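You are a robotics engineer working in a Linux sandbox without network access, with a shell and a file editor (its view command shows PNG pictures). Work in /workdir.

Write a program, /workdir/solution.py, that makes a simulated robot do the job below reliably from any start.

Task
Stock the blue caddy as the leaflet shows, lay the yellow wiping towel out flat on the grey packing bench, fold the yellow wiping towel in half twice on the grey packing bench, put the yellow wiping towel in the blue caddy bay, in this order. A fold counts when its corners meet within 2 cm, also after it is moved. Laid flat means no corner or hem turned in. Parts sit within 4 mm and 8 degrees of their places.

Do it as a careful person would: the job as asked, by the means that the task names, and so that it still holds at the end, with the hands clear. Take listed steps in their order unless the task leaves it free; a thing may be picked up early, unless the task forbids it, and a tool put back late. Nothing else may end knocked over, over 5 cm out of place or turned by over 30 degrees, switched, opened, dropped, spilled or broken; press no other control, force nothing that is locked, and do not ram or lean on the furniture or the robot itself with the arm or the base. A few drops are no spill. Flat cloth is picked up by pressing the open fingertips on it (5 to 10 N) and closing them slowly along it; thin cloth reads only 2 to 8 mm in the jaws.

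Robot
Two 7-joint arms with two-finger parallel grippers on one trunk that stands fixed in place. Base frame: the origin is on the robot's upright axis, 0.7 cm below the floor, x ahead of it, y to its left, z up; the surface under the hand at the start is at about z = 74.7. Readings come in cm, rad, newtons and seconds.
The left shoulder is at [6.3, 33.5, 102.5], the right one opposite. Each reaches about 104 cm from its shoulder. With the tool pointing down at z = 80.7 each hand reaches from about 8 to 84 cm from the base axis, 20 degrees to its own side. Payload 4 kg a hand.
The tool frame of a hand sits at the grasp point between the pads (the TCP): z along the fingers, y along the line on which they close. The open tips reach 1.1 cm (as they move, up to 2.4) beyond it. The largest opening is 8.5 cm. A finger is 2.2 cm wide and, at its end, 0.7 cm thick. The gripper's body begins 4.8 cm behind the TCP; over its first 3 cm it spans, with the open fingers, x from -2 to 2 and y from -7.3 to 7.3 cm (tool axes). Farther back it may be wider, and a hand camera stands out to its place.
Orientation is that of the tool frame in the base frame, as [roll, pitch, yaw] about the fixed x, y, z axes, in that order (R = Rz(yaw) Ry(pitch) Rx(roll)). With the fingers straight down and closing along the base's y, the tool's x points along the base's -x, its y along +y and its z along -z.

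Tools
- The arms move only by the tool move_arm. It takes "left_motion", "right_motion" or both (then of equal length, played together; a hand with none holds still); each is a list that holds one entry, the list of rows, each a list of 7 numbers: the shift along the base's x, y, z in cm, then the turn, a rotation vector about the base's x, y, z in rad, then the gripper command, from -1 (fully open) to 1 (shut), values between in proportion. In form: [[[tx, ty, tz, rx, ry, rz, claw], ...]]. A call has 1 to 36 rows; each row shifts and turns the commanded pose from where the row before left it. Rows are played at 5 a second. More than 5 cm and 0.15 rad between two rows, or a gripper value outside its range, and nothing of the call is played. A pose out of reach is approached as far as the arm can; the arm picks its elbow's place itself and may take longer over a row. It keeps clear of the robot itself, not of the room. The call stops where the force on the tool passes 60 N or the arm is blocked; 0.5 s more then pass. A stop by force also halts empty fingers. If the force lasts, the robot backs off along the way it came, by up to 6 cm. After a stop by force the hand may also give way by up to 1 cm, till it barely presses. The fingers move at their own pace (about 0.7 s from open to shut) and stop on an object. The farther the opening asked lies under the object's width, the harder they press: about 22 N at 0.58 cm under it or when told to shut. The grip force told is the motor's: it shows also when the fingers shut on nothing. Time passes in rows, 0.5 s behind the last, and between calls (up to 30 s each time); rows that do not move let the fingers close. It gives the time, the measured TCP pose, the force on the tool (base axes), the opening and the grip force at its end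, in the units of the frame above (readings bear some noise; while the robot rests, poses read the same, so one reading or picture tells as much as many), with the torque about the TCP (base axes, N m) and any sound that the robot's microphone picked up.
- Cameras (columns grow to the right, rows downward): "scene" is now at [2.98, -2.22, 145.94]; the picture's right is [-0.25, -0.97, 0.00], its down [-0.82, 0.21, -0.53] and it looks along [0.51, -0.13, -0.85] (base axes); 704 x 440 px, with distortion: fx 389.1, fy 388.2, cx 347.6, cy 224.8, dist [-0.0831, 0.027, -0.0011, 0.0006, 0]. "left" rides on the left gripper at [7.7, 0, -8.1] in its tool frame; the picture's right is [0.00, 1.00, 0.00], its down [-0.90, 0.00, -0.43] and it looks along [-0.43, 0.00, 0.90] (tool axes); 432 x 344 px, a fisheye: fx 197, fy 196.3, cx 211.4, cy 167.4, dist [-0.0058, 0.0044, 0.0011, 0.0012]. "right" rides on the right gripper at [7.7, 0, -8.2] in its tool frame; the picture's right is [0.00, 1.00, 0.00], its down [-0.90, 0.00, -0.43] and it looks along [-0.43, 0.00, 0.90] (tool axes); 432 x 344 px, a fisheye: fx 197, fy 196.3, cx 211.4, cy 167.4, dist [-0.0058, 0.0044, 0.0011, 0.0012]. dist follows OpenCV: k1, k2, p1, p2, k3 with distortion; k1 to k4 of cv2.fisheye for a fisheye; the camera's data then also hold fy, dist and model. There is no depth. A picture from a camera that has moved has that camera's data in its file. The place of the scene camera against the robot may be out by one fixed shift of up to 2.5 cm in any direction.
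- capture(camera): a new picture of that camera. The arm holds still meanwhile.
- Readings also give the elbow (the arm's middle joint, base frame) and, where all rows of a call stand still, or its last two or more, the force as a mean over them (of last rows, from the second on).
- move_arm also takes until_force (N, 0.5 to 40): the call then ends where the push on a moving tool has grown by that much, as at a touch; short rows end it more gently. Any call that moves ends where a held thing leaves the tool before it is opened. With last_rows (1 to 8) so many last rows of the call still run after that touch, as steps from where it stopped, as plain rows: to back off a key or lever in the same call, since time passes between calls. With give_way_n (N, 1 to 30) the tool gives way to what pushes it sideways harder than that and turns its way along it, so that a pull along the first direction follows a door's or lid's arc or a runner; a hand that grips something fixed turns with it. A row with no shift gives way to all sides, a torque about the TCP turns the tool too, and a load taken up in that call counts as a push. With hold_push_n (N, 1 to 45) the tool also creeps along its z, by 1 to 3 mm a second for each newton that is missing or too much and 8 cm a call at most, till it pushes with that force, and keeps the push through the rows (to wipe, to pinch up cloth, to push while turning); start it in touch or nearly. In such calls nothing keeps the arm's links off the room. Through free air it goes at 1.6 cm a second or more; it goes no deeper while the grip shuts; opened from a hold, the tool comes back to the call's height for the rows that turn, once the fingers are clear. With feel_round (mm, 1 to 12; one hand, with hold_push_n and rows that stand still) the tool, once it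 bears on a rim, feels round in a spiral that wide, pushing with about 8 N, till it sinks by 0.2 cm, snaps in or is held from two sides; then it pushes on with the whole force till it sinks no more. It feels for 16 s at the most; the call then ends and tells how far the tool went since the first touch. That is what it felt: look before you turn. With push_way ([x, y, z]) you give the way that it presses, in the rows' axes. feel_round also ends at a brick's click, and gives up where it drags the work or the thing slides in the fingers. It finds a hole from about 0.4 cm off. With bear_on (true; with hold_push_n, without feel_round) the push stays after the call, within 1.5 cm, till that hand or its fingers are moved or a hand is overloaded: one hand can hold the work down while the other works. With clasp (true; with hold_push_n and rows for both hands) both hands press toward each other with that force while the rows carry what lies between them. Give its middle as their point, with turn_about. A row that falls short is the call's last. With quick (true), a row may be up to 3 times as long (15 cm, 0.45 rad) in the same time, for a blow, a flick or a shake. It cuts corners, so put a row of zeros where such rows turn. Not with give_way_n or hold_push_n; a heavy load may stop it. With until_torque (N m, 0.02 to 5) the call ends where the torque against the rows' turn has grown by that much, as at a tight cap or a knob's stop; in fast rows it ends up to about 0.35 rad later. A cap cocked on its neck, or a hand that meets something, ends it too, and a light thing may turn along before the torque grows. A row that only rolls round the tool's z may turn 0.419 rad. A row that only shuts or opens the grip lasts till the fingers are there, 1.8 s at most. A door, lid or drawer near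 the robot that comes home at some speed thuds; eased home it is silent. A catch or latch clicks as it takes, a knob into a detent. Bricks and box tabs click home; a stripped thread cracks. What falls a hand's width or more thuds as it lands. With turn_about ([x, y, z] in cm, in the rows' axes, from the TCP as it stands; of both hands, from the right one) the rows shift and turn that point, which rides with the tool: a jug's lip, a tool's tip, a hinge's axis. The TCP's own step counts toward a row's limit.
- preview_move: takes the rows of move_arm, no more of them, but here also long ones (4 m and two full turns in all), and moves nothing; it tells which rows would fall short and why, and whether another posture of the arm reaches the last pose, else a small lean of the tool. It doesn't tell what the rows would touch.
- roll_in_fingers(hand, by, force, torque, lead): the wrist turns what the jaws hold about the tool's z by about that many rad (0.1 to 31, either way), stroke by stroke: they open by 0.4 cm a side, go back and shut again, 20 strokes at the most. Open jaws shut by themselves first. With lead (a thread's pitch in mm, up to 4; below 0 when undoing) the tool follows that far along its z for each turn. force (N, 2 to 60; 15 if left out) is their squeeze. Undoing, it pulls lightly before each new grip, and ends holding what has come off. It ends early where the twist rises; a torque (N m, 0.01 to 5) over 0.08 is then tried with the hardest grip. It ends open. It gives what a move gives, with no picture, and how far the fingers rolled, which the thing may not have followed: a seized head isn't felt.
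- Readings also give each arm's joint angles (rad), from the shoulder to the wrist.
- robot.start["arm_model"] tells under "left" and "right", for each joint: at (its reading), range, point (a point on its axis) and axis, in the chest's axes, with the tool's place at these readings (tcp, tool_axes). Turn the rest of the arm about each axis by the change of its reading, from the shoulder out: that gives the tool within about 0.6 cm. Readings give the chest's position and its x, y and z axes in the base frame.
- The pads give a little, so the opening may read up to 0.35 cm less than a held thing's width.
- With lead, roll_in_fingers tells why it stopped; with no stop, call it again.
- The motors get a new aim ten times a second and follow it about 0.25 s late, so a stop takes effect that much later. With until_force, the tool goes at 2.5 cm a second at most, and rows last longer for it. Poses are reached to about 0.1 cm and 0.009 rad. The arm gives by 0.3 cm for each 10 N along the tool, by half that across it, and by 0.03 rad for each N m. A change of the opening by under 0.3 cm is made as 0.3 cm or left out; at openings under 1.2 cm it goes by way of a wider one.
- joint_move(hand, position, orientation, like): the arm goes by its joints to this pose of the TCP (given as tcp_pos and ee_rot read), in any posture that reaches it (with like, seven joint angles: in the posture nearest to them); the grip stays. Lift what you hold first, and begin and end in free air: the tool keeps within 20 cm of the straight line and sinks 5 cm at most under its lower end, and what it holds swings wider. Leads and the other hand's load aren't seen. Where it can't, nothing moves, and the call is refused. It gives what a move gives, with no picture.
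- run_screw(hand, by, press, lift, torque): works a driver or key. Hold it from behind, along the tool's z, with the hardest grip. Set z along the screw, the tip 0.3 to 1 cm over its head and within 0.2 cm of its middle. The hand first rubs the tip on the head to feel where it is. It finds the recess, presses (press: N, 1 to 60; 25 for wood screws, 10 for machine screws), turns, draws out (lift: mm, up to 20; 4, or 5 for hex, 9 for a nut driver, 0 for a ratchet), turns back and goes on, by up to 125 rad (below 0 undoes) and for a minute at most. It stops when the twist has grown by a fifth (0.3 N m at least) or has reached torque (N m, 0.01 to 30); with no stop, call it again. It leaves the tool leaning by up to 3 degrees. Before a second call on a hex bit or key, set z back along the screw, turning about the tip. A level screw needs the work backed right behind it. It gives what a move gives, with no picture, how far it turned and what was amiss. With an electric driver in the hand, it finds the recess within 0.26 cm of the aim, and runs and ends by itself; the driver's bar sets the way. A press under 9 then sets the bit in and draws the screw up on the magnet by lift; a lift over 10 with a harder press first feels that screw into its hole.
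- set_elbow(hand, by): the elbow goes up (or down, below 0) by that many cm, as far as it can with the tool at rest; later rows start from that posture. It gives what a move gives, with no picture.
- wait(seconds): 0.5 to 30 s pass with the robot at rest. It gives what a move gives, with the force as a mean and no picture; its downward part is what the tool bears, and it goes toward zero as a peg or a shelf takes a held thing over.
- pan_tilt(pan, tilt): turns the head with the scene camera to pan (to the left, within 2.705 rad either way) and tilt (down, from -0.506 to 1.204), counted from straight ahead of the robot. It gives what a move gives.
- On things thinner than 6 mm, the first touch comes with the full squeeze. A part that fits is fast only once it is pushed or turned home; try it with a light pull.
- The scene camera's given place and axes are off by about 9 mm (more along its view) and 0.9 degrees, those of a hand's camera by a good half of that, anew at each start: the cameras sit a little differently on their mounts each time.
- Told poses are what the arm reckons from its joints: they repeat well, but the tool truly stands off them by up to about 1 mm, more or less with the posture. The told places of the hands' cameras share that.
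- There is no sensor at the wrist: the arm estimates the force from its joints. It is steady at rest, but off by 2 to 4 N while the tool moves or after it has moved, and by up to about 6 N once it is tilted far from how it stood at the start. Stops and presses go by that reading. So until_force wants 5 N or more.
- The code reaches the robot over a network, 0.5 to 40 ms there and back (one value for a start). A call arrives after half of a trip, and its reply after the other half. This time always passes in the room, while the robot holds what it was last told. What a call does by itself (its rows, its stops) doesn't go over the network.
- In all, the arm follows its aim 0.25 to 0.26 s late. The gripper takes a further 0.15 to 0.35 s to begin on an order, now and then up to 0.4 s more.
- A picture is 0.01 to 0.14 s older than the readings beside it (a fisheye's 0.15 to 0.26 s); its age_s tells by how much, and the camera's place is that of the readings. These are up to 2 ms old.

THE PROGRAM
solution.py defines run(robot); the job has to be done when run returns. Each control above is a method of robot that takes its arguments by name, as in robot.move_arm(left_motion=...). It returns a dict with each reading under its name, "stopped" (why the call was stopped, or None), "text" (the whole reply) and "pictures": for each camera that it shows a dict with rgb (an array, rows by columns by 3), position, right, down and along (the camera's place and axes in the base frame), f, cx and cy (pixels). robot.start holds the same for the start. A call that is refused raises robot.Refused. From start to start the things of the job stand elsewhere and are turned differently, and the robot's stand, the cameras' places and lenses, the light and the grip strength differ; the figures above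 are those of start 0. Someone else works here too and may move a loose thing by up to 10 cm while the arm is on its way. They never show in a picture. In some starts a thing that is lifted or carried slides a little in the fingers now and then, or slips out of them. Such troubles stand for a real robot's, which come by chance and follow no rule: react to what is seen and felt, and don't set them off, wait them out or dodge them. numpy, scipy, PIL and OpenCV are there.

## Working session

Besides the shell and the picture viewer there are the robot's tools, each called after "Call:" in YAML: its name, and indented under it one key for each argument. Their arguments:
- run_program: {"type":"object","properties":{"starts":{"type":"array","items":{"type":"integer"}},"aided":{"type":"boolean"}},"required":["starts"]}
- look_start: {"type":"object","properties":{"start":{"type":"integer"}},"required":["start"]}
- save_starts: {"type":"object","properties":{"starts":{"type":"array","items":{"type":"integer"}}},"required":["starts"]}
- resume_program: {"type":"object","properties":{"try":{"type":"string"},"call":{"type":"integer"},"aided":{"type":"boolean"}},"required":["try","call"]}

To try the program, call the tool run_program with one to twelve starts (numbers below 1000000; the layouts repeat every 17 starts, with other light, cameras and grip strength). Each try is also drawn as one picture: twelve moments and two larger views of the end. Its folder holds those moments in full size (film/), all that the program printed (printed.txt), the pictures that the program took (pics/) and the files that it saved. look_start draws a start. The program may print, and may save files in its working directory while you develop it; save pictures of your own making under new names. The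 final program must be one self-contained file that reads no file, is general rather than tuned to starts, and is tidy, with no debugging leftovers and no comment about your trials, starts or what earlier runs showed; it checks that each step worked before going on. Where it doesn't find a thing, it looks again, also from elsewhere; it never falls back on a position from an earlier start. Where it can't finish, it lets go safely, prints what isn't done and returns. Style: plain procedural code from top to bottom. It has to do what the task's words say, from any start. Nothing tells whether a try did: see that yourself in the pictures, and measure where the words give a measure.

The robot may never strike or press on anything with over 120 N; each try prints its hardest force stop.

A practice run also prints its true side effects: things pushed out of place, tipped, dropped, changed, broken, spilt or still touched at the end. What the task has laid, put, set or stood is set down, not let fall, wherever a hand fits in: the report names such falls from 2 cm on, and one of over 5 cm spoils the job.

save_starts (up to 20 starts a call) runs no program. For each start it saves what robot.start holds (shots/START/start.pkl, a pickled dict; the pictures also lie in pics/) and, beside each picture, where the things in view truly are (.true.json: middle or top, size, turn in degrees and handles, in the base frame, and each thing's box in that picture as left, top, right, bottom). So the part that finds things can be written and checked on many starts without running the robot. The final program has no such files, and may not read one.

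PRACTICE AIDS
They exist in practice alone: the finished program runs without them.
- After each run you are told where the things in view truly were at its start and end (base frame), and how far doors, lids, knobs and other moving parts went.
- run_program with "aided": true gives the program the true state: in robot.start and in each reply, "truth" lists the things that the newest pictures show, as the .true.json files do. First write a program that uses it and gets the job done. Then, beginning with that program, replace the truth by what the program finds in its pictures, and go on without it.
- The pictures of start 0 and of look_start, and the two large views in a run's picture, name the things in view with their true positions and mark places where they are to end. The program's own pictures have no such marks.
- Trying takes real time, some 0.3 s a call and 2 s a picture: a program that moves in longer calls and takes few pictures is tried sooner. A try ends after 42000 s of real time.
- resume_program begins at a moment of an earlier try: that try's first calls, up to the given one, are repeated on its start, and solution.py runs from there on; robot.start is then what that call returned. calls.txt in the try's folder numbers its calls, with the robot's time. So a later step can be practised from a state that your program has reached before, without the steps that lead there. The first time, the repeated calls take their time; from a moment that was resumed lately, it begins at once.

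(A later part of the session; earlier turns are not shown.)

```bash
cd /workdir; echo ------; cat dev/gap.py; echo ------; cat dev/sum.py; echo -----; cat mk.sh; ls src; ls runs/074_start187
```

```text
------
import numpy as np,sys,json
for l in sys.stdin:
    n,c=l.split(' ',1); c=np.array(json.loads(c)); c=c[np.argsort(c[:,2])]; d=c[:,None]-c
    print(n,'xy %.1f'%np.linalg.norm(d[...,:2],axis=-1).max(),'3d %.1f'%np.linalg.norm(d,axis=-1).max(),'from mean 3d %.1f'%np.linalg.norm(c-c.mean(0),axis=-1).max())
------
# python3 dev/sum.py RUN : one compact story per start
import sys,glob,re
for d in sorted(sum([glob.glob('/workdir/runs/'+a+'*') for a in sys.argv[1:]],[])):
    out=[]; t=''
    for l in open(d+'/log.txt'):
        l=l.strip(); m=re.search(r' t(\d+) ',l); t=m.group(1) if m else t
        if l.startswith('>>'): w=l.split(); out.append({'trail':'U','turn_over':'T','spread':'S','fold_first':'F1','fold_second':'F2','stow':'ST'}.get(w[1],w[2][:3])+'@'+w[-1])
        elif l.startswith('RES pinch'): out.append(''.join(l.split()[2:]).replace('0.','.'))
        elif l.startswith('TW see'): out.append('[%s:%s]'%(l.split()[2],l.split('open ')[1][2:4]))
        elif l.startswith('RES'): out.append(l[4:].replace('dict','').replace('0.','.'))
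        elif l.startswith('PRINT'): out.append('"'+l[6:].replace('towel: ','').replace('; looking again','').replace('the ','')[:34]+'"')
        elif l.startswith('!!') and 'TROUBLE' not in l and 'held thing' not in l: out.append(l[:70])
        elif re.match(r'\w*(Error|Trouble)',l.split('.')[-1]): out.append(l[:60])
    print(d.split('start')[1]+':',' '.join(out),'t'+t)
-----
#!/bin/bash
# ./mk.sh [dev script]  : dev build with harness;  ./mk.sh final : the final program
cd /workdir
if [ "$1" = final ]; then cat src/p*.py > solution.py; else python3 - "$1" <<'P'
import glob,sys
s=''.join(open(f).read() for f in sorted(glob.glob('src/p*.py')))+(open(sys.argv[1]).read() if sys.argv[1] else '')
s+=open('dev/harness.py').read().replace("exec(open('/workdir/dev/traces.py').read())",open('dev/traces.py').read())
open('solution.py','w').write(s)
P
fi
python3 -c "import ast;ast.parse(open('/workdir/solution.py').read())"
p1_head.py
p2_arm.py
p3_cam.py
p4_room.py
p5_items.py
p6_stock.py
p7_towel.py
p8a_handle.py
p8b_lay.py
p8c_fold.py
p9_run.py
calls.txt
film
film.png
pics
printed.txt
solution.py
```

```bash
cd /workdir && for s in 187 188 192; do echo "== $s"; cat runs/074_start$s/printed.txt | cut -c1-300 | tail -15; ls runs/074_start$s/film | tail -4; ls runs/074_start$s/pics | tail -6; done; cat src/p8c_fold.py
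```

```text
== 187
The caddy is stocked, and the towel lies folded in its bay.
08_609s.png
09_725s.png
10_872s.png
11_956s.png
460_left.json
460_left.png
462_scene.json
462_scene.png
465_left.json
465_left.png
== 188
plus adapter: the fingers lost their hold; looking again
The caddy is stocked, and the towel lies folded in its bay.
08_634s.png
09_725s.png
10_902s.png
11_1018s.png
504_left.json
504_left.png
506_scene.json
506_scene.png
509_left.json
509_left.png
== 192
minus adapter: the fingers lost their hold; looking again
towel: its second fold is not even; beginning anew
towel: the right hand did not get the towel; looking again
towel: the right hand did not get the towel; looking again
towel: the fingers lost their hold; looking again
The caddy is stocked, and the towel lies folded in its bay.
08_1889s.png
09_2272s.png
10_2428s.png
11_2490s.png
980_left.json
980_left.png
996_left.json
996_left.png
998_scene.json
998_scene.png
# -------------------------------------------------------- folding the towel

# Strokes that smooth the folded towel: the gap between its corners that calls for each, and where
# it begins, as a share of the way from the crease to the corners.
BENCH_STROKES = (2.2, 0.5), (1.85, 0.32), (1.85, 0.13), (1.85, 0.5)
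BAY_STROKES = (1.4, 0.13), (1.4, 0.32), (1.8, 0.13), (1.8, 0.32), (1.85, 0.5)


def crease_tracks(ends, end, side, tip):
    """Tracks that lift the towel by the left and right end of a crease and lay it down doubled, open to the left.

    On the way it turns to the left (side 1) or right (-1).  Pinching a little askew sets the upper
    half forward by some of what it gains as the inner one in the next fold.
    """
    start, yaw, end_yaw = np.mean(ends, 0), np.degrees(heading(ends[0] - ends[1])) - 90, 90 * side
    yaw, drop, tracks = end_yaw + (yaw - end_yaw + 180) % 360 - 180, 14.0, {}
    for hand, sign in zip(HANDS, (1, -1)):
        offset = vec(0, sign * (length(ends[0] - ends[1]) / 2 - 1.6), 0)
        lay = laying(end + facing(end_yaw) @ offset, facing(end_yaw), 90, drop, 5, 1.4)
        lift = (yaw, 7, 0), (yaw, 0, drop + 5), ((yaw + end_yaw) / 2, 0, drop + 6)
        tracks[hand] = [(start + facing(turned) @ offset + height * UP, facing(turned + askew))
                        for turned, askew, height in lift]
        tracks[hand] += [(lay[0][0] + 2 * UP, lay[0][1])]
        tracks[hand] += [(point, axes @ turn([0, -side * tip * share, 0]))
                         for (point, axes), share in zip(lay, (0, 0, 0.3, 0.9, 1))]
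    return tracks


def fold_first(outline):
    """Fold the flat towel so that it lies lengthwise before the robot."""
    corners, options = four_corners(outline), []
    middles = (corners + np.roll(corners, 1, 0)) / 2
    for k, side, tip in itertools.product(range(4), (1, -1), (0.6, 0.3, 0.0)):
        ends = middles[[k, k - 2]]
        ahead = np.cross(unit(ends[0] - ends[1]), UP)
        turning = abs(wrapped(side * np.pi / 2 - heading(ahead)))
        if turning < 2.4 and ahead[0] > -0.7:
            tracks = crease_tracks(ends + 0.2 * side * ahead, S["site"] - [0, 7, 0], side, tip)
            options.append((turning - 0.1 * side - tip, tracks))
    tracks = pinch([tracks for _, tracks in sorted(options, key=lambda option: option[0])], AT_MIDDLE)
    carry(tracks, 1, 5, step=1.6, rest=5)
    carry(tracks, 5, step=1.3)
    release(HANDS)


def fold_second(outline):
    """Lay the near end of the doubled towel on its far end, and wipe down the hem that this turns back.

    Fingers that point ahead lay the cloth farther, so they stop earlier.
    """
    near_left, near_right, far_right, far_left = named_corners(outline)
    axes, tracks = yawed(heading(far_left + far_right - near_left - near_right)), {}
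    for hand, near, far, inset in (("left", near_left, far_left, -2.3), ("right", near_right, far_right, 2.3)):
        start, end = near + axes @ vec(6.0, inset, 0), far + axes @ vec(-5.85, inset - 0.3, 0)
        end -= 1.3 * tip_pose(hand, end, tool_down(90))[1][0, 2] * axes[:, 0]
        tracks[hand] = [(start + share * (end - start) + height * UP, axes)
                        for share, height in ((0, 0), (0.12, 5), (0.45, 9.5), (0.75, 7), (1, 2.5), (1.35, 2.5))]
    carry(pinch([tracks], AT_END), 1, -1, step=1.3)
    wipe({hand: track[-2] for hand, track in tracks.items()},
         [(0, 2.5, 2), (-1, 2.7, 4)] + [(-3.5, 3.2, 7)] * 4 + [(4.5, 3.0, 7)])


def stow(outline):
    """Draw the folded towel by its last crease over the caddy's rim; hung up, its layers would shift.

    The jaws are tipped so that the outer finger gets at all layers.  The towel then follows the hand
    like a trailer, turning about a place near its other end.
    """
    left, right = named_corners(outline)[:2]
    axes, trailer = yawed(heading(right - left) + np.pi / 2), 12.0
    point = (left + right) / 2 + 3.4 * axes[:, 0]
    pivot, lined_up = point + trailer * axes[:, 0], on_caddy([BAY_MIDDLE, -CADDY_HALF[1] - 21, 0])
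    first, last = heading(axes[:, 0]), S["caddy"][2] - np.pi / 2
    towing = heading(pivot - lined_up + 3 * axes[:, 0])
    track = [(point + FOLDED_HEIGHT * UP, axes @ turn([0, -0.22, 0]))]
    for about, yaws in ((pivot, (first, towing)), (lined_up, np.linspace(towing, last, 5))):
        track += [(about - trailer * yawed(yaw)[:, 0] + 2.2 * UP, yawed(yaw)) for yaw in yaws]
    over_rim = (-16, 6.5, 0.6), (-11, 7, 0.7), (-5, 6.5, 0.8), (1, 4.5, 1), (7.2, 2.8, 1), (6.8, 2.6, 0)
    tracks = [track + [(on_caddy([BAY_MIDDLE, y, z]), yawed(last) @ turn([0, tip * share, 0]))
                       for y, z, share in over_rim] for tip in (0.6, 0.3, 0.0)]
    hand = hand_for(tracks, AT_END)
    carry(pinch([{hand: track} for track in tracks], AT_END), 1, step=1.4)
    release([hand], 3.4)


def is_folded(outline, times, slack=2.0):
    """Whether an outline is that of the towel folded in half once, lengthwise, or twice."""
    corners = named_corners(outline)
    sides, due = length(corners - np.roll(corners, 1, 0)), TOWEL / vec(times, 2, times, 2)
    return np.abs(sides - due).max() < slack and abs(area(outline) / due[0] / due[1] - 0.98) < 0.055 * slack


def in_bay(outline):
    x, y, _ = own_axes(outline, S["caddy"]).T
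    return max(x.max() - INSERT_FRONT, -x.min() - CADDY_HALF[0], np.abs(y).max() - CADDY_HALF[1]) < 0.3


def neaten(outline, degrees, strokes):
    """Stroke rucks out of the folded towel's top layer; returns its outline and the gap between its corners.

    In the bay the lowest layer stays put, so an outline that creeps onward hides that layer's corner.
    """
    lowest = named_corners(outline, degrees)[3] - 0.6 * flat_way(degrees)
    gap, lag = corner_gap(outline, degrees)
    for limit, share in strokes:
        if gap > limit and lag > 0.7 * gap:
            near, _, right, corner = named_corners(outline, degrees)
            across = unit(right - corner)
            try:
                smooth_out(near + share * (corner - near) + 3.6 * across, corner + 2 * across)
            except Trouble:
                put_down_towel()
            outline = see_towel(outline.mean(0))
            gap, lag = corner_gap(outline, degrees)
            overhang = (named_corners(outline, degrees)[3] - lowest) @ flat_way(degrees)
            if in_bay(outline) and overhang > 1.6:
                return outline, max(gap, overhang)
    return outline, gap


def attempt(step, outline, fits):
    """Do a step with the towel; after trouble it is tried again while the towel's outline still fits it."""
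    for _ in range(4):
        try:
            step(outline)
            break
        except Trouble as trouble:
            print(f"towel: {trouble}; looking again")
            put_down_towel()
            outline = see_towel(outline.mean(0))
            if not fits(outline):
                break
    park("right")


def fold_and_stow(outline, strict):
    """Fold the flat towel and put it in the bay; returns what is amiss, if anything, and where its corners are."""
    attempt(fold_first, outline, is_flat)
    outline = see_towel(S["site"] + 0.6 * UP)
    if not is_folded(outline, 1):
        return "its first fold is not even", outline, 0
    attempt(fold_second, outline, lambda seen: is_folded(seen, 1))
    outline, gap = see_towel(S["site"] + [TOWEL / 4, 0, FOLDED_HEIGHT]), np.inf
    if is_folded(outline, 2):
        outline, gap = neaten(outline, 0, BENCH_STROKES)
    if gap > (GREATEST_GAP if strict else TOWEL):
        return "its second fold is not even", outline, 0
    attempt(stow, outline, lambda seen: is_folded(seen, 2) and not in_bay(seen))
    outline, gap = see_towel(on_caddy([BAY_MIDDLE, 0, CADDY_FLOOR + FOLDED_HEIGHT])), np.inf
    if in_bay(outline) and is_folded(outline, 2, slack=3.2):
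        outline, gap = neaten(outline, -90, BAY_STROKES)
    if gap > GREATEST_GAP or not in_bay(outline):
        return "it does not lie evenly folded in the bay", outline, -90
    return None, outline, -90


def unfold(outline, degrees):
    """Hang the folded towel up by its top corner, far left for someone who looks toward degrees, and lay it down."""
    near, _, right, corner = named_corners(outline, degrees)
    inward = unit(near - corner) + unit(right - corner)
    starts = [by_corner(corner + depth * inward, inward, hem) for depth in (0.8, 1.8) for hem in (-1, 1)]
    turn_over(starts + edge_places(outline, 0), AT_TOP)


def do_towel():
    """Lay the towel out, fold it and stow it, beginning anew if the result is not good."""
    for tries_left in (3, 2, 1, 0):
        amiss, outline, degrees = fold_and_stow(lay_out(), strict=tries_left > 0)
        if not amiss:
            return
        if not tries_left:
            raise Trouble(f"the towel is not in order: {amiss}")
        print(f"towel: {amiss}; beginning anew")
        attempt(lambda seen: unfold(seen, degrees), outline, lambda seen: is_folded(seen, 2))
```

```bash
cd /workdir && cat src/p9_run.py; cat dev/e44.py | cut -c1-260 | head -70
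```

```text
# ------------------------------------------------------------------ the job

def begin(robot):
    S.clear()
    S.update(robot=robot, reading=robot.start, origin=vec(0, 0, NOMINAL_BENCH_HEIGHT), axes=np.eye(3),
             mount={camera: np.zeros(6) for camera in HANDS + ("scene",)}, jaws={hand: WIDEST for hand in HANDS},
             caddy=np.zeros(3), stand=None, parts={}, stocked=[], doubted=[], fallen=set(), hold=None, clouds={},
             wall=999.0, front=-999.0, back=999.0, heaps=[], laundry=np.zeros((0, 3)), pinched={},
             arms={hand: {key: np.array(value, float) for key, value in robot.start["arm_model"][hand].items()}
                   for hand in HANDS})


def find_bearings():
    """Fix the bench frame and the cameras' mounts; this is begun anew if the caddy is moved meanwhile."""
    find_caddy()
    S["wall"] = CADDY_HALF[1] + 2 * STAND_HALF[1] + 5  # till it is measured: just beyond the stand
    for _ in range(3):
        with contextlib.suppress(Trouble):
            park("right")
            if measure_frame():
                park("left")
                if refit_caddy([look("left")]) and aim_head():
                    return
        rise("left")
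        raise_elbows()
    raise Trouble("the caddy cannot be measured")


def run(robot):
    begin(robot)
    try:
        find_bearings()
        survey()
        fetch_far_parts()
        for name in HOLES:
            stock_part(name)
        choose_site()
        do_towel()
        print("The caddy is stocked, and the towel lies folded in its bay.")
    except Trouble as trouble:
        undone = [f"stocking the {name}" for name in HOLES if name not in S["stocked"]]
        print(f"Stopped, as {trouble}.  Not done: {', '.join(undone + ['folding and stowing the towel'])}.")
    with contextlib.suppress(Trouble):
        if S["stand"] is not None:
            put_down_towel()
import glob,re,numpy as np,sys
rows=[]
num=lambda s:np.array(list(map(float,re.findall(r'-?\d+\.\d+',s))))
for f in sorted(glob.glob('runs/0[5-9]*/log.txt')):
    if int(f[5:8])<int(sys.argv[1]): continue
    L=open(f).read().split('\n'); 
    for i,l in enumerate(L):
        if l.strip().startswith('= fold_second'):
            b=next((x for x in L[i:i+30] if re.match(r'RES b\d+ est',x)),None)
            tw=[x for x in L[i::-1] if x.startswith('TW see')]
            if not b or len(tw)<2: continue
            now=num(next(x for x in L[i:] if x.startswith('TW see')))[:12].reshape(4,3); k=now[:,2].argmax()
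            once,flat=[num(x)[:12].reshape(4,3) for x in tw[:2]]
            up=np.argsort(np.abs(once[:,0]-once[k,0])+(np.arange(4)==k)*99)[0]
            p=[x for x in L[i::-1] if x.startswith('RES pinch')]
            rows.append((num(b)[7],f[5:8]+'_'+f.split('start')[1][:-8],'flat %s%s %.1f'%('NF'[int(flat[k,0]>0)],'RL'[int(flat[k,1]>-29)],flat[k,2]),'once %.1f %.1f'%(once[k,2],once[up,2]),'dx %.1f'%(once[up,0]-once[k,0]),'w',*num(p[0])))
for r in sorted(rows): print(*r)
```

View /workdir/runs/074_start188/film.png

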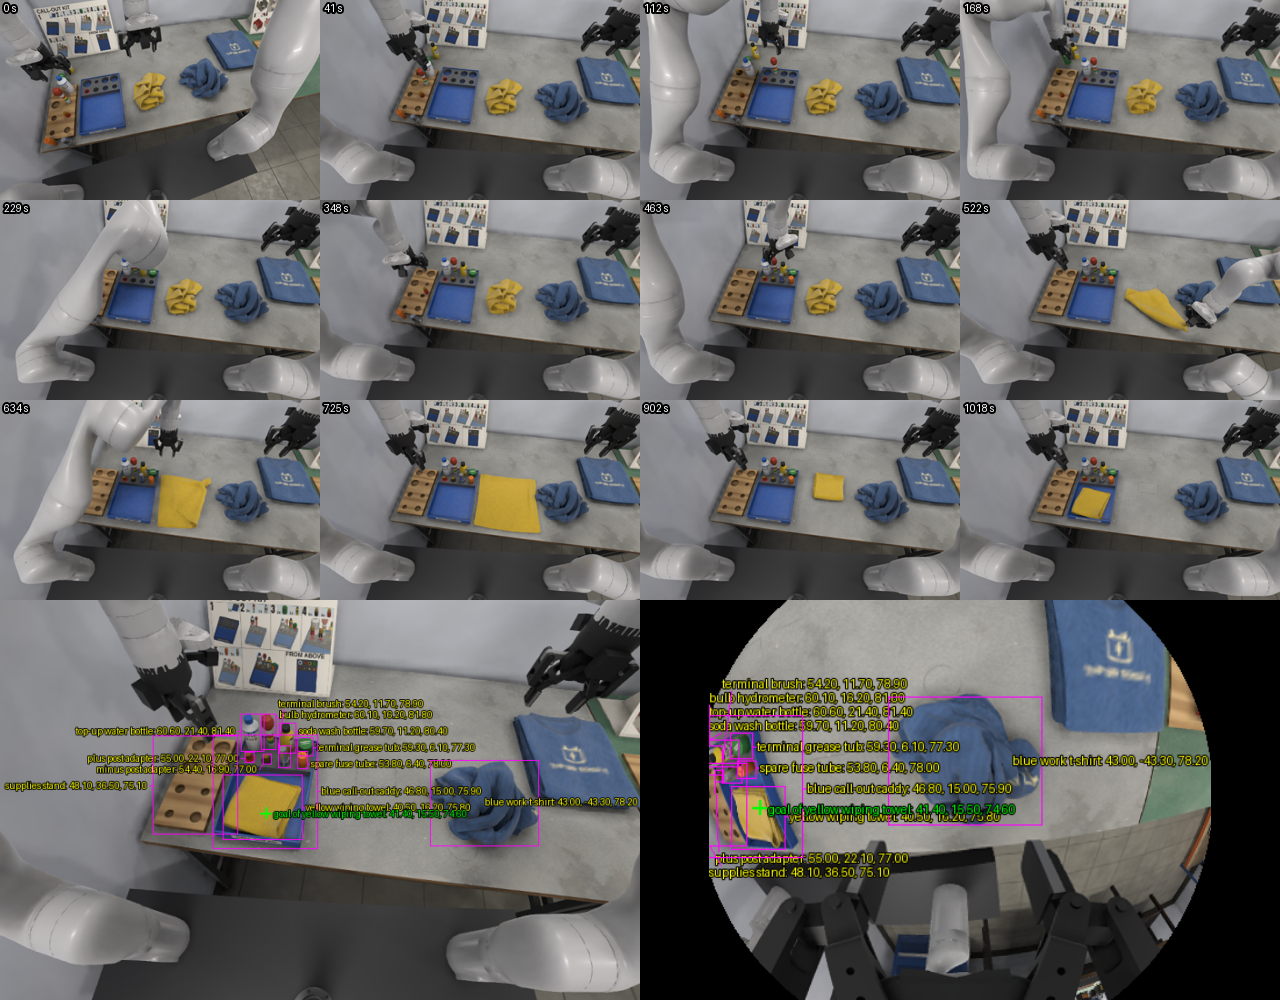

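```bash
cd /workdir && python3 - <<'P'
import glob,cv2,numpy as np
tiles=[]
for s in (187,188,192,189):
    f=sorted(glob.glob(f'runs/074_start{s}/pics/*_left.png')+glob.glob(f'runs/074_start{s}/pics/*_right.png'),key=lambda p:int(p.split('/')[-1].split('_')[0]))[-1]
    im=cv2.resize(cv2.imread(f),None,fx=1.7,fy=1.7,interpolation=cv2.INTER_CUBIC)
    cv2.putText(im,f'{s} '+f.split('/')[-1],(10,25),0,0.8,(255,255,255),2)
    tiles.append(im)
cv2.imwrite('v/end_corners_074.png',np.vstack([np.hstack(tiles[:2]),np.hstack(tiles[2:])]))
P
```

```text
(no output)
```

View /workdir/v/end_corners_074.png

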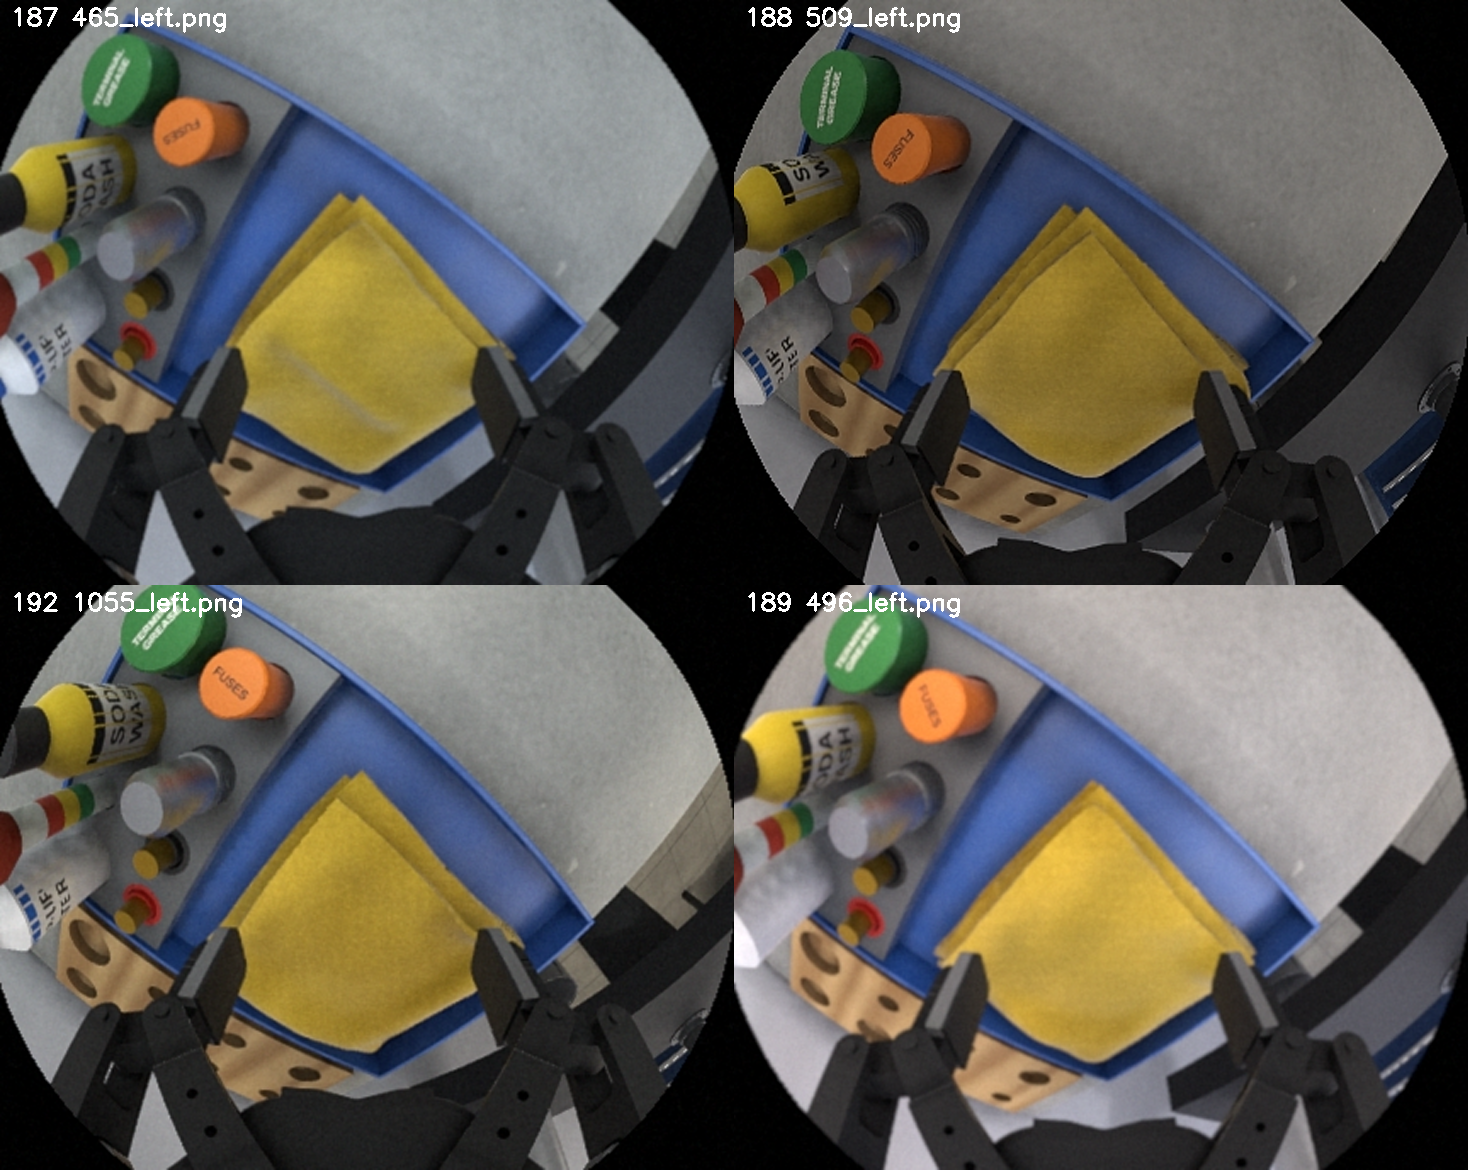

